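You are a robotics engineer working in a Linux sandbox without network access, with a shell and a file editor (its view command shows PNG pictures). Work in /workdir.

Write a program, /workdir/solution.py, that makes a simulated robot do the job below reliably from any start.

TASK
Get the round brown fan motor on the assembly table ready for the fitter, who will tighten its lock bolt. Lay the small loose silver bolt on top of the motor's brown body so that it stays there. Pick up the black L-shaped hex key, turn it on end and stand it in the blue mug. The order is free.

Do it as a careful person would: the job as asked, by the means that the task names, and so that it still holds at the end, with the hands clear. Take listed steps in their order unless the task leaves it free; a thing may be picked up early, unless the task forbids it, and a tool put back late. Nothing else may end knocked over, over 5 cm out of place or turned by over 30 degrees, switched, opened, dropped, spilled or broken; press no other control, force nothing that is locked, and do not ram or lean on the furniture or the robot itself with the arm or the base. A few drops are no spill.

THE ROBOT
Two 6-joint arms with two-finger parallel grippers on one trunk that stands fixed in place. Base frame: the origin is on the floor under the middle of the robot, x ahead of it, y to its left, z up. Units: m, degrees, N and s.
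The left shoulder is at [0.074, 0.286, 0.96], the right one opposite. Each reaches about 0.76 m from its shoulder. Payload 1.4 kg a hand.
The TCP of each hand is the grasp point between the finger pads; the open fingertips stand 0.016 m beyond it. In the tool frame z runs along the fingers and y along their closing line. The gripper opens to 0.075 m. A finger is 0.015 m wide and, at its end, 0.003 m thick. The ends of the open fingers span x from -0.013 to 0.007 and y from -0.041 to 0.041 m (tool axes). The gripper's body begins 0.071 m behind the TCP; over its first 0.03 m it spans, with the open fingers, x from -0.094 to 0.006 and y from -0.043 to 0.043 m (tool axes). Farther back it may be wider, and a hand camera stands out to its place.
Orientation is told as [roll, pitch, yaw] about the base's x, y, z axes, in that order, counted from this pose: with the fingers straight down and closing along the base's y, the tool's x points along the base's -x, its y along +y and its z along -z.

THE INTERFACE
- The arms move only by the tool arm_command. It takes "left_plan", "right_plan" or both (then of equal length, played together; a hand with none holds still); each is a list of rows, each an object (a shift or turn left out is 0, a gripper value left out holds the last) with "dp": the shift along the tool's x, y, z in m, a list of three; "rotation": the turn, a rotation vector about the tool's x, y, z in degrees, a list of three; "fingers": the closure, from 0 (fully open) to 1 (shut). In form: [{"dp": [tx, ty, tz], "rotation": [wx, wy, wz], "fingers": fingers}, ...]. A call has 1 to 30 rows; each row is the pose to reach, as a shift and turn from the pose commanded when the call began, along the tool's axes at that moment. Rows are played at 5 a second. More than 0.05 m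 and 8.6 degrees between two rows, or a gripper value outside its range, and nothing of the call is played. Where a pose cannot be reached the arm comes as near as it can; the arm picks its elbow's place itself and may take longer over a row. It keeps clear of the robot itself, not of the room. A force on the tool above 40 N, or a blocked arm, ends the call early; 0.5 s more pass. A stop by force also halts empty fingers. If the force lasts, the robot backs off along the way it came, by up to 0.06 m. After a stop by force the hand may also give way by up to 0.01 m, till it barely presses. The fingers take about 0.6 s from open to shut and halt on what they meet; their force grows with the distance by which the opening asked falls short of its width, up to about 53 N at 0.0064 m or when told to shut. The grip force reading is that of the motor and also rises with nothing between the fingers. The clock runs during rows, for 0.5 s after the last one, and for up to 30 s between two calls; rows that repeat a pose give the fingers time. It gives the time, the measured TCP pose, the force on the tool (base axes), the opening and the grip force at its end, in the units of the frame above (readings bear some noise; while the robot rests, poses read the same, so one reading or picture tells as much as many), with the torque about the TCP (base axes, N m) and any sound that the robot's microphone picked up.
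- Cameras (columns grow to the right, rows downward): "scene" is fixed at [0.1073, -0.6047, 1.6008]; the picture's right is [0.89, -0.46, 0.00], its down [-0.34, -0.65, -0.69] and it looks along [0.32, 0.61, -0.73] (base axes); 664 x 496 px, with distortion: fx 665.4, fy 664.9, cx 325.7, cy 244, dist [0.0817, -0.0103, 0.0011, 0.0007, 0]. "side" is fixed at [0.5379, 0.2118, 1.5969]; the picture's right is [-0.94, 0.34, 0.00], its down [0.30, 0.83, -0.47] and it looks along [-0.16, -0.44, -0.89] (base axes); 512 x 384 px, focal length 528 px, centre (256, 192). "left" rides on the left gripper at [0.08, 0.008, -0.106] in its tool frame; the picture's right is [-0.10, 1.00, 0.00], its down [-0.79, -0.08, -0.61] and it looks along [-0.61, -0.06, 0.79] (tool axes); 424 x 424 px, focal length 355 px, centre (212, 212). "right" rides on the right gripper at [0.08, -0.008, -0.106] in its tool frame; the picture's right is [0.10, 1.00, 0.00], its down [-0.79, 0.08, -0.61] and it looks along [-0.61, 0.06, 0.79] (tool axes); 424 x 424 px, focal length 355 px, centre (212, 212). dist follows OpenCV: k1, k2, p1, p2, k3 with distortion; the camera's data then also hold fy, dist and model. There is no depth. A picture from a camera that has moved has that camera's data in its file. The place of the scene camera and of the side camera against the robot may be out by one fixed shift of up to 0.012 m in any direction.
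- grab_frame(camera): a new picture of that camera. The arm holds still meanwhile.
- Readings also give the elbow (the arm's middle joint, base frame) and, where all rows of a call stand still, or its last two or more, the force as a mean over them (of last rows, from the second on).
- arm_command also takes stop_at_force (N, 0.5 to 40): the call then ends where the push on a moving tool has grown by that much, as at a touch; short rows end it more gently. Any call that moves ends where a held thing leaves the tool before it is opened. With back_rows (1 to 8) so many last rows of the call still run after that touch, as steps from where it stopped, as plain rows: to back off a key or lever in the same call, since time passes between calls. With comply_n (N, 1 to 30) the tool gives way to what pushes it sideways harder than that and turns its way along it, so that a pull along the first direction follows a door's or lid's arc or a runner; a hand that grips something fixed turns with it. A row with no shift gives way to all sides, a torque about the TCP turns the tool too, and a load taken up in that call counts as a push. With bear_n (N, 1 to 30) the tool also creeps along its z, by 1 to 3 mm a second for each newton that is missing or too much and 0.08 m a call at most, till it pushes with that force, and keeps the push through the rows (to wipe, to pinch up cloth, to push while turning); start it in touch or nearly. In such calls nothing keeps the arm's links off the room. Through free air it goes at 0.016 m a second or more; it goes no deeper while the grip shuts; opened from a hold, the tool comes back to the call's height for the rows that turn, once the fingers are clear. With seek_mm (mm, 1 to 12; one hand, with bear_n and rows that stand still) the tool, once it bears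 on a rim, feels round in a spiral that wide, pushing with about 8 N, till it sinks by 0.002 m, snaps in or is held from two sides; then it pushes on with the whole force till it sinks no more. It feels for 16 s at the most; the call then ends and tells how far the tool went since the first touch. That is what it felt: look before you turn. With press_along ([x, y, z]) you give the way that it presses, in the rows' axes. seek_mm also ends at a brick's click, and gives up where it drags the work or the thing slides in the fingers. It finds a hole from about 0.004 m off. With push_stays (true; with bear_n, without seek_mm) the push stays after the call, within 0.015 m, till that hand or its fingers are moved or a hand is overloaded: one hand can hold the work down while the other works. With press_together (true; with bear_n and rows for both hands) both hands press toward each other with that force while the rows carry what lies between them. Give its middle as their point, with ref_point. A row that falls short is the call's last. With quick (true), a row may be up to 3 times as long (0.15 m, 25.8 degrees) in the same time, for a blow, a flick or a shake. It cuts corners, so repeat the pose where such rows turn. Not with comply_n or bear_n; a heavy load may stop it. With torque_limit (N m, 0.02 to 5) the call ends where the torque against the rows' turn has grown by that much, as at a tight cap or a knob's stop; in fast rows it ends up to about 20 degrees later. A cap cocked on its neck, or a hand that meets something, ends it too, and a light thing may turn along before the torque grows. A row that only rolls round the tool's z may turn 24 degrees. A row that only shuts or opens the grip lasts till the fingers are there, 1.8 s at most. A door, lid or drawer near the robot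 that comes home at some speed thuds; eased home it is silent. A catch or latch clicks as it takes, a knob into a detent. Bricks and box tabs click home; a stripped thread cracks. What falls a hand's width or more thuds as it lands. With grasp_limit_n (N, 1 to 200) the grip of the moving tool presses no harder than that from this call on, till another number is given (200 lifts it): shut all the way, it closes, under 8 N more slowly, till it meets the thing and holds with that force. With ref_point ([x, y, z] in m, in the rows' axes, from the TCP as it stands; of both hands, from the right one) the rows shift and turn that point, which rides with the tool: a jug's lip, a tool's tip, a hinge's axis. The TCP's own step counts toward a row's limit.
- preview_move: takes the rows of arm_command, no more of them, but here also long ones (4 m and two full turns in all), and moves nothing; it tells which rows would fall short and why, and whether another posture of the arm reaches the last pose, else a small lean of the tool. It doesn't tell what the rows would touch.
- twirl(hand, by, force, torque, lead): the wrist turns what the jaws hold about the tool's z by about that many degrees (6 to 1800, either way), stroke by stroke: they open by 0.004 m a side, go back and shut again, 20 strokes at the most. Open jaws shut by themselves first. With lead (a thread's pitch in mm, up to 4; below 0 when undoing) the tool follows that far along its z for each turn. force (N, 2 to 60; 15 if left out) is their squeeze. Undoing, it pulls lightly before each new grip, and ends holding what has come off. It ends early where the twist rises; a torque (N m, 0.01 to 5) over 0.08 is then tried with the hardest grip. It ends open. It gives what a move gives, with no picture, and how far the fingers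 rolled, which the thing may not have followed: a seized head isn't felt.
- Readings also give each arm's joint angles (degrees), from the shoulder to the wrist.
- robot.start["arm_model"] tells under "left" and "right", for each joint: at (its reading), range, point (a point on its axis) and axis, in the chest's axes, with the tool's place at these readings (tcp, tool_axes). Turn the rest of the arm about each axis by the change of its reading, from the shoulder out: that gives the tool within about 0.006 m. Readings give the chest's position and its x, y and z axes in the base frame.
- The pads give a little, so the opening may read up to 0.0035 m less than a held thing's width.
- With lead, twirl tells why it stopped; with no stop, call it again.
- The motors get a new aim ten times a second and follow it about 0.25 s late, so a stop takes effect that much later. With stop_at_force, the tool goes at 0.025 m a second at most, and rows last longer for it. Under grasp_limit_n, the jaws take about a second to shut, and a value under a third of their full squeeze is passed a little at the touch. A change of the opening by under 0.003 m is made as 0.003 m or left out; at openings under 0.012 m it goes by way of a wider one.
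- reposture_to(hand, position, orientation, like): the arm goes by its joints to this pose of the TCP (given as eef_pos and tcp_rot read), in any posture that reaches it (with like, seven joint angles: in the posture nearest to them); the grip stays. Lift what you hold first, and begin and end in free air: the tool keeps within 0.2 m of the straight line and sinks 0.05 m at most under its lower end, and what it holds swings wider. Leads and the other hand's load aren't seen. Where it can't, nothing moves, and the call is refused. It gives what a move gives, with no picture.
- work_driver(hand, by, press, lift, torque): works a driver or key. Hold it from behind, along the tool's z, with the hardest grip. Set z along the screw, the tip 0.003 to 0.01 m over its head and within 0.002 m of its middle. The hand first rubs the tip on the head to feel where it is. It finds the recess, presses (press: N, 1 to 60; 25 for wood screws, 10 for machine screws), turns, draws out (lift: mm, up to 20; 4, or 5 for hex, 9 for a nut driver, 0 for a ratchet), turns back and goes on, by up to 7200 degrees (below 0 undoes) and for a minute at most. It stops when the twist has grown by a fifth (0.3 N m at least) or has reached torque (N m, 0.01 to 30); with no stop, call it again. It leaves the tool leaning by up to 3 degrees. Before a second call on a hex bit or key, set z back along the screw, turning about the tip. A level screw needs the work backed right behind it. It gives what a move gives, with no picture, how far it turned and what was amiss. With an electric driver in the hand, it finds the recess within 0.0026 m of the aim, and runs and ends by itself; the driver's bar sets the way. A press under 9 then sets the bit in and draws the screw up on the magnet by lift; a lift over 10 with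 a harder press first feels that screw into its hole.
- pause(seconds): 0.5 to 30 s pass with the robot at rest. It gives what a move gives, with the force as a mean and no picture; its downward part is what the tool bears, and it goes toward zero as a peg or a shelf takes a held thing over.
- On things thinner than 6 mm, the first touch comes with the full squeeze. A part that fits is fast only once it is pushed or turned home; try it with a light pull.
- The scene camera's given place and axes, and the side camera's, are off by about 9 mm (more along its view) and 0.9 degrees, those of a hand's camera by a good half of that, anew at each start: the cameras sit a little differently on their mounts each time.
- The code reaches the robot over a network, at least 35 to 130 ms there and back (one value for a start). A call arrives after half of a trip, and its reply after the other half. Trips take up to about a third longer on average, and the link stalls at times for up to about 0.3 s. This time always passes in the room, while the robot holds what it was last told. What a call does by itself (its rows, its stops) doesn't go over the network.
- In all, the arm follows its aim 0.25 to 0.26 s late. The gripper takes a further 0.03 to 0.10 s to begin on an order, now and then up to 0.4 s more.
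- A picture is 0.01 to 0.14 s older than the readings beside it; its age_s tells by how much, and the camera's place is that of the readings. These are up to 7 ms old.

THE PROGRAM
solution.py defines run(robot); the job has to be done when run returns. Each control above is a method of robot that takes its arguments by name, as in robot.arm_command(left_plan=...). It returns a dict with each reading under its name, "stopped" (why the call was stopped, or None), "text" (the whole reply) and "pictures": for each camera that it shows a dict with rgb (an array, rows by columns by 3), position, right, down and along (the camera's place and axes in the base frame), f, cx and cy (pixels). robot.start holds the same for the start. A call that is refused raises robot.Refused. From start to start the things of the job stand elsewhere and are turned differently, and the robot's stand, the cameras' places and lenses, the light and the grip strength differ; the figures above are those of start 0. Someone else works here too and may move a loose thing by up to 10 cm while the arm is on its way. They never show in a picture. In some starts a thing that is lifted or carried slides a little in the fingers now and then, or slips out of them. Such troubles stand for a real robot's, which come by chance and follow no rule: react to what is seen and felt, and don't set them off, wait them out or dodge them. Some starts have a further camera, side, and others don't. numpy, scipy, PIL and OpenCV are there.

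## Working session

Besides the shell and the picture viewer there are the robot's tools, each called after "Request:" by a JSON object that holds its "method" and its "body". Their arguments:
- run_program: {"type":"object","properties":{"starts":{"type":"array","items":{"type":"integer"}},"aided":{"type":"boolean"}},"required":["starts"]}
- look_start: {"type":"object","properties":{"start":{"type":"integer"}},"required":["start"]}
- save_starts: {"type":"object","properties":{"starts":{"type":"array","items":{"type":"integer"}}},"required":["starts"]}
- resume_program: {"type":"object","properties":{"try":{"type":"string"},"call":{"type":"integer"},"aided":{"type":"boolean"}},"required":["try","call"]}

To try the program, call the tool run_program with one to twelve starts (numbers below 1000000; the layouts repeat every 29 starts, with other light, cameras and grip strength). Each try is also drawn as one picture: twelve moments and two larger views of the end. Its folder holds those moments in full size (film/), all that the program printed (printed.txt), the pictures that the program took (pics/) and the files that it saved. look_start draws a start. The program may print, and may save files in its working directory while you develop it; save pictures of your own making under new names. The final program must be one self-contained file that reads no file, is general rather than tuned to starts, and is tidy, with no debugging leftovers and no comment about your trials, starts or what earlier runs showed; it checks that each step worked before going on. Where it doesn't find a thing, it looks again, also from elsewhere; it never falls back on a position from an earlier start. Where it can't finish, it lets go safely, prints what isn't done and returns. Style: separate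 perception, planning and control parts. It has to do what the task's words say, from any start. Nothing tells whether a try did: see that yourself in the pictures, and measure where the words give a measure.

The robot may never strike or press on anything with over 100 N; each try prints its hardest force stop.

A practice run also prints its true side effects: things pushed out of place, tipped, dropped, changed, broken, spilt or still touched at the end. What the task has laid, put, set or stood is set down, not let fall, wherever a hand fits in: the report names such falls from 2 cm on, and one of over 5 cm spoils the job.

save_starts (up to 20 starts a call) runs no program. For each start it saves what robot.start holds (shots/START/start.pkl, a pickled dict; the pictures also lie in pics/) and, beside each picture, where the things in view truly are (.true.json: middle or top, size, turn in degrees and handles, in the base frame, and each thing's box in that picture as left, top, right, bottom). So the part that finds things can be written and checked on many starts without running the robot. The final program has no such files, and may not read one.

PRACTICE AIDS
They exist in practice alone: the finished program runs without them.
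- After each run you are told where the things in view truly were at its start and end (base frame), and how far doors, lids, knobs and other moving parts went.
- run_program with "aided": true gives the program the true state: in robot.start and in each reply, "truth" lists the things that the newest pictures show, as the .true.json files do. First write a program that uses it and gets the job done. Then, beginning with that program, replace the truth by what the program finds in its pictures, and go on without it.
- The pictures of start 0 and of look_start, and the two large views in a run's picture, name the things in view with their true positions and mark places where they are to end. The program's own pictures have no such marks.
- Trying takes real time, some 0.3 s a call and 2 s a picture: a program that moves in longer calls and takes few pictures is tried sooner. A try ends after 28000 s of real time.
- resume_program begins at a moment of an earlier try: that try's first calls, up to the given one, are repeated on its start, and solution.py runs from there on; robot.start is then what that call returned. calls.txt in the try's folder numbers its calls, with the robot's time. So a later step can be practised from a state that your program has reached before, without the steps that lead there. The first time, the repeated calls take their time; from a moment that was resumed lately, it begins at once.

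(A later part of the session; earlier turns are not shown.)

```bash
cd /workdir && cat src/40_planning.py
```

```text
# ---------------------------------------------------------------------------
# Planning
# ---------------------------------------------------------------------------
HOVER = 0.06      # height from which the hand comes down on a thing
GRAZING_LEAN = 33.0      # from here on, the camera of a hand on the table is too low to make out a lying thing


class Obstacle:
    """Upright cylinders of one radius and height, standing on the table."""

    def __init__(self, name, places, radius, height):
        self.name, self.radius, self.top = name, radius, TABLE_Z + height
        self.places = cKDTree(np.atleast_2d(places)[:, :2])

    def distance(self, points):
        """Distance of each point, negative inside; far from the obstacle it is a lower bound."""
        outside = np.maximum(np.maximum(self.places.mins - points[..., :2], points[..., :2] - self.places.maxes), 0)
        beside, above = np.hypot(outside[..., 0], outside[..., 1]) - self.radius, points[..., 2] - self.top
        if self.places.n > 1:
            near = np.maximum(beside, above) < 0.08
            beside[near] = self.places.query(points[near][:, :2])[0] - self.radius
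        return np.hypot(np.maximum(beside, 0), np.maximum(above, 0)) + np.minimum(np.maximum(beside, above), 0)


class RoundObstacle:
    """A convex body that stands on the table, with a profile of (radius, height) from its foot up."""

    def __init__(self, name, place, profile):
        self.name, self.place = name, place
        corners = np.array([*profile, (0.0, profile[-1][1])])
        sides = np.diff(corners, axis=0)
        self.normals = sides[:, ::-1] * [1, -1] / np.linalg.norm(sides, axis=1, keepdims=True)
        self.offsets = (self.normals * corners[1:]).sum(1)

    def distance(self, points):
        """Distance of each point, negative inside; off a corner it is a lower bound."""
        section = np.stack([np.linalg.norm(points[..., :2] - self.place[:2], axis=-1), points[..., 2] - TABLE_Z], -1)
        return (section @ self.normals.T - self.offsets).max(-1)


ROBOT_BODY = (Obstacle("trunk", np.column_stack(combinations([0.05], np.arange(-0.42, 0.43, 0.04))), 0.115, 0.085),
              Obstacle("shoulders", [[0.06, -0.30], [0.06, 0.30]], 0.065, 0.25))


def obstacles_of(things, handle_sides, tote_cells, bold):
    """All that the arms have to keep clear of; what is only guessed at gets less room if bold.

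    Guessed at are the exact bearing of the mug's handle, the key, which may stand in the mug unless
    it is known to be elsewhere, the stores to the left of the post, and the ends of the tote.
    """
    obstacles, doubt = [Obstacle("table", [0.0, 0.0], 2.0, 0.0)], 0.025 * bold
    if "motor" in things:
        obstacles += [RoundObstacle("motor", things["motor"].place, MOTOR_HULL),
                      Obstacle("shaft", things["motor"].place, SHAFT_RADIUS, SHAFT_HEIGHT)]
    if "mug" in things:
        sides = np.add.outer(handle_sides, [0.0] if bold else [-10.0, 0.0, 10.0]).ravel()
        handles = things["mug"].place + (HANDLE_REACH - 0.014) * level(sides)
        obstacles += [Obstacle("mug", things["mug"].place, MUG_RADIUS, MUG_HEIGHT),
                      Obstacle("handle", handles, 0.014, HANDLE_HEIGHT)]
        if "key" not in things:
            obstacles.append(Obstacle("standing key", things["mug"].place, MUG_RADIUS + 0.01, KEY_LONG + 0.008))
    obstacles += [Obstacle(name, points_of(things[name]), 0.008, 0.008) for name in ("key", "bolt") if name in things]
    if "post" in things:
        from_post = np.column_stack(combinations(np.arange(-0.18, 0.0, 0.04), np.arange(0.15, 0.4, 0.04)))
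        stores = things["post"].place[:2] + from_post
        obstacles += [Obstacle("post", things["post"].place, 0.8 * POST_SIDE, 1.0),
                      Obstacle("stores", stores, 0.09 - doubt, STORES_HEIGHT),
                      Obstacle("back stores", stores + [0.15, 0.02], 0.09 - doubt, 1.0)]
    if len(tote_cells):
        unseen = 0.05 if bold else 0.2
        xs = np.arange(tote_cells[:, 0].min() - unseen, tote_cells[:, 0].max() + unseen, 0.015)
        cells = np.column_stack(combinations(xs, np.unique(tote_cells[:, 1])))
        obstacles.append(Obstacle("tote", cells, 0.025, TOTE_HEIGHT))
    return obstacles


def finger_spheres(opening):
    """Spheres (x, y, z, radius) that fill the two fingers, in the tool frame."""
    spheres = []
    for share in (0.05, 0.25, 0.5, 0.75, 1.0):
        radius = 0.003 + 0.011 * share
        for x in np.linspace(TIP_X[1] - radius, TIP_X[0] - 0.09 * share + radius, 1 + round(3 * share)):
            spheres += [[x, side * (opening / 2 + radius), TIP_Z - 0.086 * share, radius] for side in (-1, 1)]
    return np.array(spheres)


HAND_SPHERES = np.array([[x, y, -0.09, 0.022] for x in (-0.074, -0.044, -0.014) for y in (-0.025, 0.025)]
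                        + [[-0.044, 0.0, -0.125, 0.036], [0.01, 0.0, -0.13, 0.012],
                           [0.045, 0.0, -0.122, 0.012], [0.084, 0.0, -0.112, 0.019]])


def arm_spheres(posture):
    """Centres and radii of spheres that fill the arm from its shoulder to its wrist."""
    _, shoulder, elbow, knuckle, wrist, _ = np.moveaxis(posture.pivots, -2, 0)
    centres = ([wrist, wrist + 0.04 * posture.directions[..., 4, :]]
               + [knuckle + share * (elbow - knuckle) for share in (0.0, 0.25, 0.5, 0.75)]
               + [elbow + share * (shoulder - elbow) for share in (0.0, 0.3, 0.6)])
    return np.stack(centres, -2), np.full(len(centres), 0.045)


class Planner:
    """Rates poses of one arm by reach and clearance, and finds routes between them."""
    LEAST_SLACK, GOOD_SLACK = 4.0, 14.0
    LEAST_CLEARANCE, GOOD_CLEARANCE = 0.004, 0.030
    CEILING = TABLE_Z + 0.25      # for the TCP, so that the wrist stays under the shelf

    def __init__(self, kinematics, mount, obstacles, opening, load=None, tried=()):
        self.kinematics, self.mount, self.obstacles, self.tried = kinematics, mount, obstacles, tried
        self.opening, self.load = opening, np.zeros((0, 4)) if load is None else load

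    def holding(self, opening, taken, load=None):
        """The planner for a hand with this opening, at or with the thing named."""
        others = [obstacle for obstacle in self.obstacles if obstacle.name != taken]
        return Planner(self.kinematics, self.mount, others, opening, load, self.tried)

    def staleness(self, pose):
        """The cost of a pose like others that the hand has gone for; once may be chance, so that is free."""
        alike = sum((np.linalg.norm(pose.point - other.point, axis=-1) < 0.02) & (np.abs(pose.yaw - other.yaw) < 20)
                    & (np.abs(pose.lean - other.lean) < 15) for other in self.tried)
        return 0.5 * np.maximum(alike - 1, 0)

    def ratings(self, pose, touching=()):
        """For reach, clearance and height: 1 with room to spare, 0 at the least that will do.

        The fingers may come near the things named.
        """
        axes = pose.axes
        posture = self.kinematics.posture(pose.point, axes)
        fingers = np.r_[finger_spheres(self.opening), self.load]
        own = np.r_[fingers, HAND_SPHERES]
        centres, radii = arm_spheres(posture)
        centres = np.concatenate([pose.point[..., None, :] + own[:, :3] @ np.swapaxes(axes, -1, -2), centres], -2)
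        radii = np.r_[own[:, 3], radii]
        hand = centres[..., :len(own), :]
        clearance = np.min([(part.distance(hand) - own[:, 3]).min(-1) for part in ROBOT_BODY], axis=0)
        for obstacle in self.obstacles:
            first = len(fingers) if obstacle.name in touching else 0
            clearance = np.minimum(clearance, (obstacle.distance(centres[..., first:, :]) - radii[first:]).min(-1))
        return np.minimum(np.stack([(posture.slack - self.LEAST_SLACK) / (self.GOOD_SLACK - self.LEAST_SLACK),
                                    (clearance - self.LEAST_CLEARANCE) / (self.GOOD_CLEARANCE - self.LEAST_CLEARANCE),
                                    (self.CEILING - pose.point[..., 2]) / 0.005], -1), 1.0)

    def rating(self, pose, touching=()):
        return self.ratings(pose, touching).min(-1)

    def rating_of_descent(self, pose, height, touching=()):
        return np.minimum.reduce([self.rating(pose.raised(share * height), touching) for share in (0.0, 0.5, 1.0)])

    def rating_of_grip(self, grip, pose=None):
        """Rating of taking a thing from the table, or of laying it down at another pose."""
        planner = self.holding(grip.opening, grip.thing.name)
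        return planner.rating_of_descent(pose or grip.pose, HOVER, touching=("table",))

    def headroom(self, pose, height):
        """How far the hand can rise straight up towards this height above the table."""
        rises = np.linspace(0.0, max(TABLE_Z + height - pose.point[2], 0.0), 20)
        slack = self.kinematics.posture(pose.point + rises[:, None] * UP, np.tile(pose.axes, (len(rises), 1, 1))).slack
        return rises[np.minimum.accumulate(slack) >= min(slack[0], 0.0)].max()

    def route(self, start, goal):
        """Waypoints of the shortest of the safest ways to a pose, or None.

        A way may begin in a tight place, but it may not get any tighter, nor tight again.
        """
        first, last = self.ratings(start), self.ratings(goal)
        ends = np.minimum(np.minimum(first, last), 0.9)
        best, best_value = None, -np.inf
        for waypoints in self.route_choices(start, goal):
            ratings = np.r_[[first], self.ratings(Pose.along([start, *waypoints], 0.012, 4.0))]
            gained = np.minimum(np.maximum.accumulate(ratings), np.minimum(last, 0.0))
            dip = (ends - ratings).max()
            value = -max(dip, 0.0) - len(ratings) / 300
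            if (ratings > gained - 0.1).all() and value > best_value:
                best, best_value = waypoints, value
                if len(waypoints) == 1 and dip < 0.05:
                    break
        return best

    def route_choices(self, start, goal):
        def over(pose, height, lean, pull):
            point = np.r_[pose.point[:2], max(pose.point[2], TABLE_Z + height)]
            return Pose(point - pull * level(self.kinematics.facing(point)), pose.yaw, max(pose.lean, lean))

        yield [goal]
        for height, lean, pull in zip(*combinations([0.10, 0.16, 0.21], [0.0, 20.0, 40.0], [0.0, 0.07, 0.16])):
            first, last = over(start, height, lean, pull), over(goal, height, lean, pull)
            yield from ([first, goal], [last, goal], [first, last, goal])
            middle = Pose((first.point + last.point) / 2, (first.yaw + last.yaw) / 2, max(first.lean, last.lean))
            yield [first, replace(middle, yaw=self.kinematics.facing(middle.point)), last, goal]

    def sight_line(self, row):
        """Direction, in the tool frame, of the ray through the middle of a picture row."""
        line = self.mount.axes @ [0.0, (row - self.mount.centre[1]) / self.mount.focal[1], 1.0]
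        return line / np.linalg.norm(line)

    def look_pose(self, target, distance, row, yaw, lean):
        """The pose nearest to the one asked for from which the camera sees a target in this row, or None."""
        yaws, leans, distances = combinations(yaw + np.arange(-120.0, 121.0, 10.0), np.arange(-10.0, 56.0, 5.0),
                                              distance * np.array([1.0, 1.15, 1.3, 1.6]))
        poses = Pose.carrying(self.mount.position + distances[:, None] * self.sight_line(row), target,
                              self.kinematics.unwound(yaws, target), leans)
        rating = self.rating(poses) - 9 * (poses.point[:, 2] < TABLE_Z + 0.035)
        choice = best_of(rating, np.abs(yaws - yaw) / 120 + np.abs(leans - lean) / 60 + distances / distance - 1)
        return None if choice is None else poses[choice[0]]


def best_of(rating, cost):
    """Index and worth of the best of some choices, or None if none of them will do."""
    worth = np.where(rating >= 0, np.sqrt(np.abs(rating)) - cost, -np.inf)
    index = int(np.argmax(worth))
    return (index, float(worth[index])) if np.isfinite(worth[index]) else None


@dataclass
class Grip:
    """How a lying thing is taken: the pose, the opening before, the widths expected after, and how good that is."""
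    thing: Thing
    pose: Pose
    opening: float
    least_width: float
    greatest_width: float
    worth: float = 0.0

    @property
    def leeway(self):
        """How much the pads may miss sideways of the closing line; a grip across a shaft may sit anywhere along it."""
        return 0.002 * (self.opening < WIDE_OPENING)

    @property
    def load(self):
        """Spheres (x, y, z, radius) that fill the held thing, in the tool frame."""
        points = (points_of(self.thing) - self.pose.point) @ self.pose.axes
        return np.column_stack([points, np.full(len(points), 0.004)])


TIGHT_OPENING, NARROW_OPENING, WIDE_OPENING = 0.016, 0.026, 0.060


def pinch_point(lean, height):
    """The middle of the finger pads, in the tool frame, at this height when the tips touch the table."""
    heights = PAD_CORNERS @ tool_axes(0.0, lean)[2]
    lowest = int(np.argmin(heights))
    edges = slice(lowest, None, -1), slice(lowest, None)
    return np.mean([[np.interp(heights[lowest] + height, heights[edge], values) for values in PAD_CORNERS[edge].T]
                    for edge in edges], axis=0)


def pinch(planner, thing, place, yaw, lean, opening, widths, cost):
    yaw = planner.kinematics.unwound(yaw, place)
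    pose = Pose.carrying(pinch_point(lean, REST_HEIGHT[thing.name]), place, yaw, lean)
    return Grip(thing, pose, opening, *widths, -cost - planner.staleness(pose) - 0.2 * (lean > GRAZING_LEAN))


def grip_across(planner, thing, place, yaw, lean, cost, opening=NARROW_OPENING):
    """A grip across the bolt's shank or a leg of the key, which runs through the place along yaw."""
    return pinch(planner, thing, place, yaw, lean, opening, (0.0012, 0.013), cost)


def pose_like(grip, planner, thing):
    """The pose of the same grip on the thing lying otherwise; its place and heading may be arrays."""
    swing = thing.heading - grip.thing.heading
    point = thing.place + turned(turn(np.multiply.outer(swing, UP)), grip.pose.point - grip.thing.place)
    return Pose(point, planner.kinematics.unwound(grip.pose.yaw + swing, point), grip.pose.lean + 0 * swing)


def grip_like(grip, planner, thing):
    """The same grip on the thing as it is now seen; either end of the bolt will do."""
    if thing.name == "bolt":
        thing = replace(thing, heading=grip.thing.heading + wrap(2 * (thing.heading - grip.thing.heading)) / 2)
    return replace(grip, thing=thing, pose=pose_like(grip, planner, thing))


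# --- bolt ------------------------------------------------------------------
BOLT_RELEASE, BOLT_SEAT_RADIUS = 0.046, 0.028


def bolt_grips(planner, bolt, leans=range(-20, 26, 5)):
    """Grips on the bolt's two ends, from which it can be laid down at any lean."""
    return [pinch(planner, bolt, bolt.place, bolt.heading + across, lean, WIDE_OPENING, (0.028, 0.041),
                  abs(lean - 10) / 80)
            for across, lean in zip(*combinations([-90.0, 90.0], np.array(leans, float)))]


def plan_bolt_seat(planner, motor, grip):
    """The pose that lays the held bolt on the flat top of the motor, across the near side of the shaft."""
    facing = planner.kinematics.facing(motor.place)
    yaws, leans = combinations(facing + np.arange(-90.0, 91.0, 10.0), np.arange(10.0, 66.0, 2.5))
    seats = motor.place + UP * (MOTOR_HEIGHT + BOLT_AXIS_HEIGHT) - BOLT_SEAT_RADIUS * level(yaws)
    poses = Pose.carrying(grip.load[:, :3].mean(0), seats, yaws, leans)
    rating = planner.holding(BOLT_RELEASE, "bolt").rating_of_descent(poses, HOVER, touching=("motor", "shaft"))
    choice = best_of(rating, np.abs(yaws - facing) / 200 + np.abs(leans - 30) / 100 + planner.staleness(poses))
    return choice and (poses[choice[0]], choice[1])


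# --- key -------------------------------------------------------------------
KEY_RELEASE, KEY_ENTRY_HEIGHT = 0.014, 0.10
KEY_HOLD_FROM_TIP, KEY_HOLD_FROM_CORNER = 0.011, 0.016
KEY_AHEAD_AT_RIM = 0.019      # of the mug's axis, so that the key has little way to tip


def key_grips(planner, key):
    """Grips near one end of the long leg, which runs on towards the camera. The corner is the better foot."""
    return [grip_across(planner, key, key.place + hold * level(key.heading), key.heading + swing, lean,
                        cost + abs(lean + 8) / 100)
            for hold, swing, cost in ((KEY_LONG - KEY_HOLD_FROM_TIP, 0.0, 0.0), (KEY_HOLD_FROM_CORNER, 180.0, 0.25))
            for lean in np.arange(-28.0, 13.0, 4.0)]


def plan_key_stand(planner, mug, grip):
    """The pose that stands the held key on the mug's floor, tilted a little and close to the far rim."""
    facing = planner.kinematics.facing(mug.place)
    yaws, tilts, backs = combinations(facing + np.arange(-90.0, 91.0, 10.0), np.arange(12.0, 25.0, 3.0),
                                      [0.0, 0.008, 0.016])
    leans = grip.pose.lean + 90.0 - tilts
    corner, *_, tip, _, short_tip = grip.load[:, :3]
    foot = tip if np.linalg.norm(tip) > np.linalg.norm(corner) else 0.6 * corner + 0.4 * short_tip
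    ahead = KEY_AHEAD_AT_RIM - backs - (MUG_HEIGHT - MUG_FLOOR) * np.tan(np.radians(tilts))
    poses = Pose.carrying(foot, mug.place + UP * (MUG_FLOOR + KEY_RADIUS) + ahead[:, None] * level(yaws), yaws, leans)
    rating = planner.holding(KEY_RELEASE, "key").rating_of_descent(poses, KEY_ENTRY_HEIGHT, touching=("mug", "handle"))
    choice = best_of(rating - 9 * ((leans > 80) | (ahead < -0.02)),
                     np.abs(yaws - facing) / 200 + (tilts - 12) / 40 + backs / 0.04 + planner.staleness(poses))
    return choice and (poses[choice[0]], choice[1])


# --- both ------------------------------------------------------------------
GRIPS = {"bolt": bolt_grips, "key": key_grips}
SEATS = {"bolt": plan_bolt_seat, "key": plan_key_stand}


def plan_grip(planner, thing, holder, wherever=False):
    """The best grip from which the thing can be set on or into its holder; wherever: if it lay just right."""
    def worth(grip, rating, seat_worth):
        return grip.worth + min(np.sqrt(rating), seat_worth) + 0.2 * (seat_worth - 1)

    rated = [(grip, 1.0 if wherever else planner.rating_of_grip(grip)) for grip in GRIPS[thing.name](planner, thing)]
    best = None
    for grip, rating in sorted((pair for pair in rated if pair[1] >= 0), key=lambda pair: -worth(*pair, 1.0)):
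        if best and best.worth > worth(grip, rating, 1.0) - 0.05:
            break
        seat = SEATS[thing.name](planner, holder, grip)
        if seat and (best is None or worth(grip, rating, seat[1]) > best.worth):
            best = replace(grip, worth=worth(grip, rating, seat[1]))
    return best


def spare_grips(planner, thing):
    """The best few of all the grips by which a thing can be lifted.

    Where it lies close beside another, the fingers open less, or come down askew and square it up as they close.
    """
    holds = [(thing.heading, 0.0, 0.0), (thing.heading, 0.009, 0.15)]
    if thing.name == "key":
        holds = [(thing.heading, share * KEY_LONG, abs(share - 0.4) / 3) for share in (0.16, 0.3, 0.45, 0.6, 0.75, 0.9)]
        holds += [(thing.heading + 90.0 * thing.side, share * KEY_SHORT, 0.3) for share in (0.5, 0.75)]
    grips, leans = [], np.arange(-30.0, 61.0, 10.0)
    for opening, swings, risk in ((NARROW_OPENING, [0.0, 180.0], 0.0), (TIGHT_OPENING, [0.0, 180.0], 0.35),
                                  (NARROW_OPENING, [-30.0, 30.0, 150.0, 210.0], 0.7)):
        choices = [grip_across(planner, thing, thing.place + hold * level(heading), heading + swing, lean,
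                               risk + cost + abs(lean - 5) / 150, opening)
                   for heading, hold, cost in holds for swing, lean in zip(*combinations(swings, leans))]
        if thing.name == "bolt" and not risk:
            choices += bolt_grips(planner, thing, leans)
        rated = [(grip, planner.rating_of_grip(grip)) for grip in choices]
        grips += [replace(grip, worth=grip.worth + np.sqrt(rating)) for grip, rating in rated if rating >= 0]
        if sum(grip.worth > 0.5 for grip in grips) >= 6:
            break
    return sorted(grips, key=lambda grip: -grip.worth)[:6]


def free_spots(planner, grip, bare_cells):
    """Ways for a thing to lie on bare table so that this arm can take it with such a grip, and their ratings.

    Spots well in from the table's edge are the better ones.
    """
    *places, headings = combinations(*(np.arange(low, high, 0.03) for low, high in WORK_AREA), [grip.thing.place[2]],
                                     np.arange(0.0, 360.0, 20.0))
    spots = replace(grip.thing, place=np.column_stack(places), heading=headings)
    points = points_of(spots)
    room = np.min([obstacle.distance(points).min(1) for obstacle in planner.obstacles
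                   if obstacle.name not in ("table", grip.thing.name)], axis=0)
    free = (room > 0.025) & (cKDTree(bare_cells).query(points, distance_upper_bound=0.008)[0].max(1) < 1)
    spots = replace(spots, place=spots.place[free], heading=headings[free])
    from_edge = points[free, :, 0].min(1) - bare_cells[:, 0].min(initial=WORK_AREA[0][1])
    rating = np.minimum.reduce([planner.rating_of_grip(grip, pose_like(grip, planner, spots)),
                                (room[free] - 0.02) / 0.03, 0.6 + from_edge / 0.12])
    return replace(spots, place=spots.place[rating > 0], heading=spots.heading[rating > 0]), rating[rating > 0]


def way_length(start, poses):
    """How far it is to each of the poses; a turn counts as some way too."""
    return np.linalg.norm(poses.point - start.point, axis=1) + np.abs(poses.yaw - start.yaw) / 900


def plan_put_back(planner, grip, near, bare_cells):
    """The pose and the spot for laying the held thing down close by, or else where it was taken."""
    spots, ratings = free_spots(planner, grip, bare_cells)
    if len(ratings) == 0:
        return grip.pose, grip.thing
    poses = pose_like(grip, planner, spots)
    index, _ = best_of(ratings, way_length(near, poses))
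    return poses[index], replace(spots, place=spots.place[index], heading=spots.heading[index])


def plan_shift(planners, thing, holder, bare_cells):
    """The arm, its grip, its last pose and the spot by which a thing is best laid anew for a good grip."""
    spares = [(arm, grip) for arm, planner in planners.items() for grip in spare_grips(planner, thing)]
    best, best_worth = None, -np.inf
    for next_planner in planners.values():
        wanted = plan_grip(next_planner, thing, holder, wherever=True)
        spots, ratings = free_spots(next_planner, wanted, bare_cells) if wanted else (None, [])
        for arm, grip in spares if len(ratings) else ():
            poses = pose_like(grip, planners[arm], spots)
            cost = way_length(grip.pose, poses) + 0.15 * (planners[arm] is not next_planner) - grip.worth - wanted.worth
            choice = best_of(np.minimum(ratings, planners[arm].rating_of_grip(grip, poses)), cost)
            if choice and choice[1] > best_worth:
                index, best_worth = choice
                best = arm, grip, poses[index], replace(thing, place=spots.place[index], heading=spots.heading[index])
    return best
```

```bash
cd /workdir && cat src/50_control.py src/55_tracking.py
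```

```text
# ---------------------------------------------------------------------------
# Control
# ---------------------------------------------------------------------------
class Setback(Exception):
    """A step did not work out; the job may try it again."""


@contextmanager
def noting_setbacks():
    try:
        yield
    except Setback as setback:
        print(f"Setback: {setback}")


def required(result, complaint):
    if result is None:
        raise Setback(complaint)
    return result


class Arm:
    """One arm with its gripper and camera, commanded in true poses."""
    ROW_SHIFT, ROW_TURN, ROWS_PER_CALL = 0.035, 7.0, 22

    def __init__(self, robot, hand):
        self.robot, self.hand = robot, hand
        self.kinematics = Kinematics(robot.start, hand)
        self.grip, self.tried = None, []
        self.take(robot.start)
        camera, read = Camera.of(robot.start["pictures"][hand]), self.reading
        self.model = ArmModel(self.kinematics,
                              camera.placed(read.axes.T @ (camera.position - read.point), read.axes.T @ camera.axes))

    def take(self, reply):
        """Note the readings of a reply."""
        def value(name):
            return np.array(reply[f"{self.hand}_{name}"], float)

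        self.opening, self.force = float(value("gripper_width")), value("force")
        axes = Rotation.from_euler("xyz", value("tcp_rot"), degrees=True).as_matrix() @ FINGERS_DOWN
        self.reading = self.kinematics.posture(value("eef_pos"), axes)
        self.stopped = reply["stopped"]

    @property
    def pose(self):
        point, axes = self.model.tool(self.reading)
        yaw = bearing(axes[:, 1]) - 90.0
        lean = float(np.degrees(np.arctan2(axes[:, 2] @ level(yaw), -axes[2, 2])))
        return Pose(point, self.kinematics.unwound(yaw, point), lean)

    def send(self, rows, **options):
        try:
            self.take(self.robot.arm_command(**{f"{self.hand}_plan": rows}, **options))
        except self.robot.Refused as refusal:
            raise Setback(f"the {self.hand} arm refused a move: {refusal}") from refusal

    def row(self, pose):
        point, axes = self.model.as_read(pose)
        return {"dp": (self.reading.axes.T @ (point - self.reading.point)).tolist(),
                "rotation": turn_of(self.reading.axes.T @ axes).tolist()}

    def move(self, goal, row_shift=ROW_SHIFT):
        """Go to a pose on a straight line, and make up for what the joints' friction swallows of a rise."""
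        rising = goal.point[2] > self.pose.point[2] + 0.02
        self.play(Pose.along([self.pose, goal], row_shift, self.ROW_TURN))
        if rising and self.pose.point[2] < goal.point[2] - 0.015:
            self.play(Pose.along([self.pose, goal], row_shift, self.ROW_TURN))
        if np.linalg.norm(self.pose.point - goal.point) > 0.05:
            raise Setback(f"the {self.hand} arm fell short")

    def play(self, poses):
        count = len(poses.yaw)
        for chunk in np.array_split(np.arange(count), 1 + (count - 1) // self.ROWS_PER_CALL):
            self.send(within_row_limits([self.row(poses[index]) for index in chunk]))
            if self.stopped:
                raise Setback(f"the {self.hand} arm was stopped: {self.stopped}")
        if self.lost_its_load:
            raise Setback(f"the {self.hand} hand is empty")

    @property
    def lost_its_load(self):
        return self.grip is not None and self.opening < self.grip.least_width

    def lower_to(self, pose, heights):
        """Come down on a pose in stages, each of which also corrects the sideways error of the last.

        The joints' friction swallows a centimetre or two when a move reverses, so no stage rises.
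        """
        for height in heights:
            self.move(pose.raised(min(height, self.pose.point[2] - pose.point[2])), row_shift=0.012)

    def feel_down(self, floor, patience=1):
        """Creep down until the hand has stalled for so many calls. Tells whether the TCP is then above the floor."""
        stalls = 0
        while self.pose.point[2] > floor and stalls < patience:
            before = self.reading.point[2]
            self.send([{}] * 5, bear_n=2, press_along=(-UP @ self.reading.axes).tolist())
            stalls = stalls + 1 if self.reading.point[2] > before - 0.002 else 0
        return stalls == patience

    def take_up_slack(self):
        """Pull upward in small steps till the hand begins to rise, so that it does not sink in the next move."""
        height = self.reading.point[2]
        for _ in range(6):
            if self.reading.point[2] < height + 0.002:
                self.send([{"dp": (0.008 * UP @ self.reading.axes).tolist()}])

    def set_opening(self, opening):
        self.send([{"fingers": 1.0 - opening / FULL_OPENING}] * 2)

    def close_on(self, grip):
        self.set_opening(0.0)
        if not grip.least_width < self.opening < grip.greatest_width:
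            raise Setback(f"the {self.hand} hand closed to {self.opening:.4f} m")
        self.grip = grip

    def let_go(self, opening):
        self.grip = None
        self.set_opening(opening)

    def picture(self):
        """A new picture of the hand's camera, with the reading that belongs to it."""
        picture = self.robot.grab_frame(camera=self.hand)["pictures"][self.hand]
        camera, mount = Camera.of(picture), self.model.given_mount
        axes = camera.axes @ mount.axes.T
        return picture["rgb"], self.kinematics.posture(camera.position - axes @ mount.position, axes)


def within_row_limits(rows):
    """The rows, with further ones put in wherever a step is longer than the robot takes."""
    result, last = [], np.zeros(6)
    for row in rows:
        now = np.r_[row["dp"], row["rotation"]]
        count = int(max(np.linalg.norm((now - last)[:3]) / 0.048, np.linalg.norm((now - last)[3:]) / 8.4)) + 1
        for values in np.linspace(last, now, count + 1)[1:]:
            result.append({"dp": values[:3].tolist(), "rotation": values[3:].tolist()})
        last = now
    return result
@dataclass
class Shot:
    """A picture of a hand's camera with the readings that belong to it."""
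    arm: Arm
    rgb: np.ndarray
    reading: Posture
    opening: float

    @property
    def level(self):
        """Whether the camera looks out over the table rather than down on it."""
        return self.reading.axes[2, 2] > -0.85

    def view(self):
        model = self.arm.model
        hidden = hand_mask(model.mount(), self.opening, self.rgb.shape[:2], 5 if len(model.fingertips) == 2 else 18)
        return View(self.rgb, model.camera(self.reading), hidden)


class Bench:
    """What is known about the things on the table, and the looks and moves that keep it up to date."""
    SIDES = {"left": 1, "right": -1}
    # Where each hand surveys the table from: TCP, yaw and lean.
    SURVEY = {"left": [((0.29, 0.24, 1.00), 5, 42), ((0.29, 0.20, 1.01), -10, 12),
                       ((0.31, 0.02, 1.00), 38, 42), ((0.31, 0.02, 1.01), -5, 15)],
              "right": [((0.29, -0.24, 1.01), -40, 22), ((0.29, -0.24, 1.01), 5, 15)]}
    # How each thing is looked at: height of the aim, distance of the camera, picture row and lean.
    FAR_LOOK = {"motor": (0.04, 0.30, 130, 20), "mug": (0.05, 0.27, 120, 20),
                "key": (0.0, 0.27, 120, 10), "bolt": (0.0, 0.25, 110, 10)}
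    NEAR_LOOK = {"motor": (0.05, 0.22, 135, 30), "mug": (0.05, 0.22, 90, 30),
                 "key": (0.0, 0.20, 125, 5), "bolt": (0.0, 0.16, 110, 10)}
    CHECK_LOOK = {"motor": (0.05, 0.24, 130, 10), "mug": (0.06, 0.21, 110, 10)}
    SWINGS = (0.0, 40.0, -40.0)      # the sides to look from in turn, counted from the arm's own side

    def __init__(self, robot):
        self.robot = robot
        self.arms = {hand: Arm(robot, hand) for hand in self.SIDES}
        self.calibration = Calibration(arm.model for arm in self.arms.values())
        self.fixed_cameras = [name for name in ("scene", "side") if name in robot.start["pictures"]]
        self.things, self.tote, self.bold = {}, np.zeros((0, 3)), False
        self.survey_shots, self.last_shot, self.last_sighting = [], None, None
        self.handle_signs, self.vain_searches = np.zeros(len(HANDLE_BEARINGS)), set()

    # --- moving among the things ---
    def planner(self, arm):
        obstacles = obstacles_of(self.things, handle_bearings(self.handle_signs), self.tote, self.bold)
        planner = Planner(arm.model.kinematics(), arm.model.mount(), obstacles, arm.opening, tried=arm.tried)
        return planner.holding(arm.opening, arm.grip.thing.name, arm.grip.load) if arm.grip else planner

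    def travel(self, arm, goal):
        for waypoint in required(self.planner(arm).route(arm.pose, goal), f"no safe way for the {arm.hand} arm"):
            arm.move(waypoint)

    def travel_if_safe(self, arm, goal):
        """Tells whether there was a safe way."""
        waypoints = goal and self.planner(arm).route(arm.pose, goal)
        for waypoint in waypoints or ():
            arm.move(waypoint)
        return bool(waypoints)

    def park(self, arm):
        outward = 55.0 * self.SIDES[arm.hand]
        place = np.r_[(arm.kinematics.base + 0.27 * level(outward))[:2], TABLE_Z + 0.23]
        if gap(arm.pose.point, place) > 0.05:
            self.travel(arm, Pose(place, outward / 2, 12.0))

    def clear_hands(self, apart_from=None):
        for arm in self.arms.values():
            if arm is not apart_from:
                self.park(arm)

    # --- looking ---
    def shoot(self, arm):
        rgb, reading = arm.picture()
        for side in (-1, 1) if arm.opening > FULL_OPENING - 0.001 else ():
            pixel = find_fingertip(rgb, arm.model.given_mount, side)
            if pixel is not None:
                self.calibration.add_fingertip(arm.model, side, pixel)
        self.last_shot = Shot(arm, rgb, reading, arm.opening)
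        return self.last_shot

    def survey(self):
        """First look at everything, from the fixed cameras and from well above the table."""
        pictures = [self.robot.start["pictures"][name] for name in self.fixed_cameras]
        fixed_views = [View(picture["rgb"], Camera.of(picture)) for picture in pictures]
        self.note_best(fixed_views)
        for arm in sorted(self.arms.values(), key=lambda arm: abs(arm.pose.point[1])):
            self.clear_hands(apart_from=arm)
            for point, yaw, lean in self.SURVEY[arm.hand]:
                if not self.travel_if_safe(arm, Pose(np.array(point), yaw, lean)):
                    continue
                shot = self.shoot(arm)
                self.survey_shots.append(shot)
                for name in ("motor", "mug", "key"):
                    view = shot.view()
                    thing = FINDERS[name](view)
                    if thing and thing.score > SURE_SCORE[name]:
                        self.learn_from(shot, view, thing)
        self.note_best(fixed_views + [shot.view() for shot in self.survey_shots])
        self.map_furniture()

    def learn_from(self, shot, view, thing):
        self.calibration.add_sighting(shot.arm.model, shot.reading, thing)
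        if thing.name == "mug":
            self.handle_signs += handle_signs(view, thing)

    def note_best(self, views):
        """Place each thing where the most views agree on it, as a sure and close one shows it."""
        for name, finder in FINDERS.items():
            seen = [(thing, view.camera.depth(thing.place)) for view in views if (thing := finder(view))]
            votes = [sum(other.score for other, _ in seen if gap(middle_of(other), middle_of(thing)) < 0.06)
                     for thing, _ in seen]
            if max(votes, default=0.0) > SURE_SCORE[name]:
                ranks = [vote + thing.score - distance for vote, (thing, distance) in zip(votes, seen)]
                self.things[name] = seen[int(np.argmax(ranks))][0]

    def map_furniture(self):
        """Place the post and the tote from the survey pictures, with the calibration as it now stands."""
        post = find_post([shot.view() for shot in self.survey_shots if shot.arm.hand == "left" and shot.level])
        if post:
            self.things["post"] = post
        views = [shot.view() for shot in self.survey_shots if shot.arm.hand == "right"]
        self.tote = np.concatenate([np.zeros((0, 3))] + [find_tote(view, find_mug(view)) for view in views])

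    def bare_table(self):
        return np.concatenate([np.zeros((0, 3))] + [find_bare_table(shot.view()) for shot in self.survey_shots])

    def notice_moves(self, view, apart_from):
        """Keep track of the big things wherever a picture happens to show that they were moved."""
        for name in {"motor", "mug"} & self.things.keys() - {apart_from}:
            thing = FINDERS[name](view, self.things[name].place)
            if thing and thing.score > SURE_SCORE[name] and gap(thing.place, self.things[name].place) > 0.035:
                self.things[name] = thing
                self.calibration.forget(name)

    def glance(self, arm, name, near, search):
        """Find a thing near a place in a new picture of the hand's camera."""
        shot = self.shoot(arm)
        view = shot.view()
        self.notice_moves(view, name)
        thing = FINDERS[name](view, near, search)
        if thing is None or thing.score < LEAST_SCORE[name]:
            return None
        self.last_sighting = thing, view.camera, shot
        self.learn_from(shot, view, thing)
        self.things = {other.name: self.calibration.placed(other) for other in self.things.values()}
        return self.reread()

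    def confirm(self, arm, name):
        """Make sure, from close by, that a thing has not moved, and refine its place."""
        shot = self.shoot(arm)
        view = shot.view()
        self.notice_moves(view, name)
        thing = required(follow(view, self.things[name]), f"the {name} is no longer where it was")
        self.last_sighting = thing, view.camera, shot
        return self.reread()

    def reread(self):
        """Place the thing last seen anew, with the calibration as it now stands."""
        thing, camera, shot = self.last_sighting
        self.things[thing.name] = seen_anew(thing, camera, shot.arm.model.camera(shot.reading))
        return self.things[thing.name]

    def look_at(self, arm, name, place, look, yaw, lean=None):
        height, distance, row, usual_lean = look[name]
        pose = self.planner(arm).look_pose(np.r_[place[:2], TABLE_Z + height], distance, row, yaw,
                                           usual_lean if lean is None else lean)
        return self.glance(arm, name, place, 0.16) if self.travel_if_safe(arm, pose) else None

    def guesses(self, arm, name):
        """Places where a thing may be, each with the side to look from.

        First comes the last known place, then what the fixed cameras show, then all of the table.
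        """
        if name in self.things:
            yield from ((middle_of(self.things[name]), swing) for swing in self.SWINGS)
        if arm.grip is None:
            self.park(arm)
        seen = []
        for camera in self.fixed_cameras:
            picture = self.robot.grab_frame(camera=camera)["pictures"][camera]
            seen.append(FINDERS[name](View(picture["rgb"], Camera.of(picture))))
        for thing in sorted(filter(None, seen), key=lambda thing: -thing.score):
            yield from ((middle_of(thing), swing) for swing in self.SWINGS)
        places = np.column_stack(combinations([0.37, 0.50, 0.63], np.arange(-0.48, 0.35, 0.16), [TABLE_Z]))
        start = self.things[name].place if name in self.things else arm.kinematics.base
        yield from ((place, 0.0) for place in sorted(places, key=lambda place: gap(place, start)))

    def locate(self, arm, name):
        """Find a thing with this arm's camera, wherever it now is."""
        self.clear_hands(apart_from=arm)
        for place, swing in self.guesses(arm, name):
            thing = self.look_at(arm, name, place, self.FAR_LOOK, arm.kinematics.facing(place) + swing)
            if thing:
                return thing
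        self.things.pop(name, None)
        self.vain_searches.add((name, arm))
        raise Setback(f"the {name} was not found")

    def is_lost(self, name):
        """Whether both arms have searched for a thing in vain."""
        return name not in self.things and all((name, arm) in self.vain_searches for arm in self.arms.values())

    def inspect(self, arm, *names):
        """Look at these things in turn; that also sharpens the arm's calibration, and with it the furniture."""
        for name in names:
            self.locate(arm, name)
        self.map_furniture()

    def home_in(self, arm, name, plan):
        """Plan on a thing and look at it from near the planned pose, till the look confirms the plan."""
        for again in (False, True, True, True):
            before = self.things[name]
            pose = plan(before)
            thing = self.look_at(arm, name, middle_of(before), self.NEAR_LOOK, pose.yaw, min(max(pose.lean, 0), 35))
            if thing is None:
                self.locate(arm, name)
            elif gap(middle_of(thing), middle_of(before)) < 0.02:
                if again or abs(arm.pose.yaw - plan(thing).yaw) < 65:
                    return thing
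        raise Setback(f"the {name} did not stay in sight")
```

```bash
cd /workdir && cat src/60_job.py; cat pf.py
```

```text
# ---------------------------------------------------------------------------
# The job
# ---------------------------------------------------------------------------
APPROACH = (0.035, 0.022, 0.013, 0.008)      # heights of the stages by which the hand comes down
ATTEMPTS = 7
NO_WORTH = -9.0
CLEAR_EVIDENCE = 0.68


# --- taking and laying -----------------------------------------------------
def pick_up(bench, arm, name, plan):
    """Take a lying thing; plan gives the grip for the thing as last seen."""
    grip = plan(bench.home_in(arm, name, lambda thing: plan(thing).pose))
    arm.tried.append(grip.pose)
    arm.set_opening(grip.opening)
    bench.travel(arm, grip.pose.raised(HOVER))
    arm.lower_to(grip.pose, APPROACH[:1])
    arm.close_on(straddle(bench, arm, adapted(bench, arm, grip, bench.confirm(arm, name))))
    bench.calibration.forget(name)
    arm.move(arm.pose.raised(HOVER), row_shift=0.015)


def straddle(bench, arm, grip):
    """Set the fingertips on the table till the thing lies between them. Gives the grip as it will be."""
    aim = grip.pose
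    for tolerance in (0.0025, 0.003, 0.004, 0.005):
        arm.lower_to(aim, APPROACH)
        if not arm.feel_down(aim.point[2] - 0.02) or arm.pose.point[2] > aim.point[2] + 0.012:
            raise Setback(f"the fingers did not find the table at the {grip.thing.name}")
        drift = (arm.pose.point - aim.point) * [1, 1, 0]
        bench.calibration.add_touch(arm.model, arm.reading)
        thing = bench.reread()
        grip = adapted(bench, arm, grip, thing if aim.lean > GRAZING_LEAN else bench.confirm(arm, thing.name))
        along, across, _ = (arm.pose.point - grip.pose.point) @ turn(UP * grip.pose.yaw)
        if abs(along) < tolerance + grip.leeway and abs(across) < min(0.007, grip.opening / 2 - 0.003):
            centred = arm.pose.point - across * level(grip.pose.yaw + 90.0)
            return replace(grip, pose=Pose(centred, grip.pose.yaw, arm.pose.lean))
        aim = grip.pose.shifted(-0.7 * drift)
        arm.move(aim.raised(HOVER))
    raise Setback(f"the fingers kept missing the {grip.thing.name}")


def adapted(bench, arm, grip, thing):
    """The same grip on the thing as it is now seen, provided that there is still room for it."""
    grip = grip_like(grip, bench.planner(arm), thing)
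    if bench.planner(arm).rating_of_grip(grip) < -0.25:
        raise Setback(f"there is no longer room to take the {thing.name} that way")
    return grip


def set_down(arm, pose, heights, tolerance):
    """Lower the held thing until it is borne, which has to be within this much below and above the pose."""
    arm.lower_to(pose, heights)
    borne = arm.feel_down(pose.point[2] - tolerance[0])
    if arm.lost_its_load or not borne or arm.pose.point[2] > pose.point[2] + tolerance[1]:
        raise Setback(f"the {arm.grip.thing.name} did not come to rest at the height expected")


def release(arm, opening, *shifts):
    """Open the fingers so far, draw them away by these shifts, and open them fully."""
    arm.let_go(opening)
    arm.take_up_slack()
    for shift in shifts:
        arm.move(arm.pose.shifted(shift), row_shift=0.01)
    arm.let_go(FULL_OPENING)


def lay_on_table(bench, arm, pose, spot):
    bench.travel(arm, pose.raised(HOVER))
    set_down(arm, pose, APPROACH, (0.015, 0.03))
    bench.things[spot.name] = spot
    release(arm, arm.grip.opening, 0.07 * UP)


def put_back(bench):
    """Lay down on the table whatever a hand still holds."""
    for arm in bench.arms.values():
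        if arm.grip is not None:
            lay_on_table(bench, arm, *plan_put_back(bench.planner(arm), arm.grip, arm.pose, bench.bare_table()))


def give_up(bench):
    """Set down whatever a hand still holds, right below where it is."""
    for arm in bench.arms.values():
        if arm.grip is not None:
            arm.feel_down(TABLE_Z - 0.02, patience=3)
            release(arm, arm.grip.opening, 0.07 * UP)


# --- fetching --------------------------------------------------------------
def nearest_arm(bench, name):
    """The arm nearest to a thing or, if its place is not known, one that has not searched for it yet."""
    if name not in bench.things:
        return min(bench.arms.values(), key=lambda arm: (name, arm) in bench.vain_searches)
    return min(bench.arms.values(), key=lambda arm: gap(arm.kinematics.base, bench.things[name].place))


def grip_for(bench, arm, chore, wherever=False):
    return plan_grip(bench.planner(arm), bench.things[chore.thing], bench.things[chore.holder], wherever)


def choose_arm(bench, chore, regret):
    """An arm that has seen both things for itself and has a grip within regret of the best there could be."""
    def worth(arm, wherever=False):
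        grip = grip_for(bench, arm, chore, wherever)
        return grip.worth if grip else NO_WORTH

    def enough():
        return max(max(worth(arm, wherever=True) for arm in bench.arms.values()) - regret, NO_WORTH + 1)

    for name in (chore.holder, chore.thing):
        if name not in bench.things:
            bench.locate(nearest_arm(bench, name), name)
    if max(map(worth, bench.arms.values())) < enough():
        bench.inspect(nearest_arm(bench, chore.thing), chore.holder, chore.thing)
    for arm in sorted(bench.arms.values(), key=worth, reverse=True):
        if worth(arm) >= enough():
            bench.inspect(arm, chore.holder, chore.thing)
            if worth(arm) >= enough() - 0.2:
                return arm
    return None


def shift(bench, chore):
    """Lay the thing anew, where and how an arm can take it well, if there is a way to."""
    plan = plan_shift({arm: bench.planner(arm) for arm in bench.arms.values()},
                      bench.things[chore.thing], bench.things[chore.holder], bench.bare_table())
    if plan is not None:
        arm, grip, pose, spot = plan
        bench.locate(arm, chore.thing)
        pick_up(bench, arm, chore.thing, lambda thing: adapted(bench, arm, grip, thing))
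        lay_on_table(bench, arm, pose, spot)


def fetch(bench, chore):
    """Pick the thing up with a grip from which it can be delivered, and tell the arm that holds it."""
    complaint = f"no way to take the {chore.thing} to the {chore.holder}"
    for regret in (0.75, 1.2):
        arm = choose_arm(bench, chore, regret)
        if arm is not None:
            break
        shift(bench, chore)
    else:
        bench.bold = True
        arm = required(choose_arm(bench, chore, np.inf), complaint)
    pick_up(bench, arm, chore.thing, lambda thing: required(grip_for(bench, arm, chore), complaint))
    return arm


# --- delivering ------------------------------------------------------------
def seat_pose(bench, arm, holder):
    """The pose in which the held thing rests on or in its holder, planned on a close look."""
    def plan(seen):
        seat = SEATS[arm.grip.thing.name](bench.planner(arm), seen, arm.grip)
        return required(seat, f"the {holder} is out of reach")[0]

    pose = plan(bench.home_in(arm, holder, plan))
    arm.tried.append(pose)
    return pose


def stand_key(bench, arm):
    pose = seat_pose(bench, arm, "mug")
    entry, back = pose.shifted(-0.008 * level(pose.yaw)), -pose.axes[:, 2]
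    bench.travel(arm, entry.raised(KEY_ENTRY_HEIGHT + 0.015))
    arm.lower_to(entry, (KEY_ENTRY_HEIGHT, KEY_ENTRY_HEIGHT - 0.01))
    if arm.feel_down(entry.point[2] + 0.055, patience=3):
        raise Setback("the key met something at the mug's mouth")
    arm.lower_to(entry, (0.03,))
    set_down(arm, pose, (0.02, 0.011), (0.012, 0.02))
    long_leg = arm.pose.point + turned(arm.pose.axes, arm.grip.load[[0, 5], :3])
    if not behind_mug_wall(bench.shoot(arm).view(), long_leg):
        raise Setback("the key is not inside the mug")
    del bench.things["key"]
    release(arm, KEY_RELEASE, 0.004 * UP + 0.022 * back, 0.045 * UP + 0.02 * back)


def lay_bolt(bench, arm):
    pose = seat_pose(bench, arm, "motor")
    planned_on = bench.things["motor"].place
    bench.travel(arm, pose.raised(HOVER))
    arm.lower_to(pose, APPROACH[:1])
    pose = pose.shifted((bench.confirm(arm, "motor").place - planned_on) * [1, 1, 0])
    set_down(arm, pose, APPROACH[1:], (0.010, 0.012))
    del bench.things["bolt"]
    release(arm, BOLT_RELEASE, 0.07 * UP - 0.015 * level(pose.yaw))


# --- the whole -------------------------------------------------------------
@dataclass
class Chore:
    wording: str
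    thing: str
    holder: str
    deliver: Callable
    evidence: Callable


CHORES = (Chore("stand the hex key in the mug", "key", "mug", stand_key, key_in_mug),
          Chore("lay the bolt on the motor", "bolt", "motor", lay_bolt, bolt_on_motor))


def is_done(bench, arm, chore):
    """Look at the motor or the mug, from other sides if need be, and judge the result."""
    holder = bench.things.get(chore.holder) or bench.locate(arm, chore.holder)
    for swing in bench.SWINGS:
        yaw = arm.kinematics.facing(holder.place) + swing
        holder = bench.look_at(arm, holder.name, holder.place, bench.CHECK_LOOK, yaw) or bench.locate(arm, holder.name)
        if chore.evidence(bench.last_shot.view(), holder) > CLEAR_EVIDENCE:
            bench.things.pop(chore.thing, None)
            return True
    return False


def recover(bench):
    """After a setback: note what was lost and where, lift the hands and open those that hold nothing."""
    for arm in bench.arms.values():
        if arm.lost_its_load:
            lost, arm.grip = arm.grip.thing, None
            bench.things[lost.name] = replace(lost, place=lost.place + (arm.pose.point - middle_of(lost)) * [1, 1, 0])
        lift = UP * bench.planner(arm).headroom(arm.pose, 0.2 if arm.grip else 0.12)
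        with noting_setbacks():
            if arm.grip is not None:
                arm.move(arm.pose.shifted(lift), row_shift=0.015)
            elif arm.opening < FULL_OPENING - 0.005:
                release(arm, min(arm.opening + 0.015, FULL_OPENING), lift)


def carry_out(bench, chore):
    """Fetch, deliver and check, going on from wherever a setback leaves things. Tells whether it is done."""
    carrier, tries, bench.bold = None, 0, False
    bench.vain_searches.clear()
    for _ in range(ATTEMPTS):
        if bench.is_lost(chore.thing) or bench.is_lost(chore.holder):
            break
        recover(bench)
        with noting_setbacks():
            if carrier is not None and carrier.grip is None and is_done(bench, carrier, chore):
                return True
            if carrier is None or carrier.grip is None or tries == 2:
                carrier, tries = None, 0
                put_back(bench)
                carrier = fetch(bench, chore)
            tries += 1
            chore.deliver(bench, carrier)
            if is_done(bench, carrier, chore):
                return True
            raise Setback(f"the {chore.thing} is not seen where it was put")
    return False


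def persist(bench, step):
    """Do a step that has no check of its own, again after a setback."""
    for _ in range(3):
        recover(bench)
        with noting_setbacks():
            return step(bench)


def run(robot):
    bench = Bench(robot)
    persist(bench, Bench.survey)
    undone = CHORES
    for _ in range(2):
        undone = [chore for chore in undone if not carry_out(bench, chore)]
    for step in (put_back, give_up, Bench.clear_hands):
        persist(bench, step)
    for chore in undone:
        print(f"Not done: {chore.wording}")
"post evidence in the logged survey shots: pf.py mode"
import sys,glob,pickle,os,sv,lib
from core import *
from multiprocessing import Pool
PT=pickle.load(open('post.pkl','rb'))
feet=np.column_stack(combinations(*(np.arange(low,high,0.004) for low,high in POST_AREA),[TABLE_Z]))
def one(r):
    if not os.path.exists(r+'/shots.pkl'): return
    A=sv.shots(r[5:]); S=[d for d in A if d['name']=='survey' and d['hand']=='left' and (d['read'][1][2,2]>-.85 or 'all' in sys.argv)]
    if 'mug' in sys.argv: S+=[d for d in A if d['name']=='mug'][:1]
    t=PT[int(r.split('start')[1])%29][0]; E=[post_evidence(sv.view(d),feet) for d in S]; s=sum(E); b=s.argmax(); dist=np.linalg.norm(feet[:,:2]-t[:2],axis=1)
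    near=np.where(dist<.03,s,0).argmax(); far=np.where(dist>.05,s,0).argmax()
    f=lambda i:' '.join(f'{e[i]:.2f}' for e in E)
    return round(s[near]-s[far],2),r[5:],'L%d'%(int(r.split('start')[1])%29),((feet[b]-t)[:2]*1e3).round(),f(near),'| far',f(far),((feet[far]-t)[:2]*1e3).round(),round(s[near],2)
if __name__=='__main__':
    with Pool(2) as p: R=sorted(filter(None,p.map(one,sorted(sum((glob.glob(f'runs/{a}*') for a in('016','017','019','02','03')),[])))),key=lambda r:r[0])
    print(len(R),'margin',np.percentile([r[0] for r in R],[0,5,10,25,50]),'err',np.percentile([np.hypot(*r[3]) for r in R],[50,90,97,100]).round(),'least',min(r[-1] for r in R))
    for r in R[:7]: print(*r[:-1])
```

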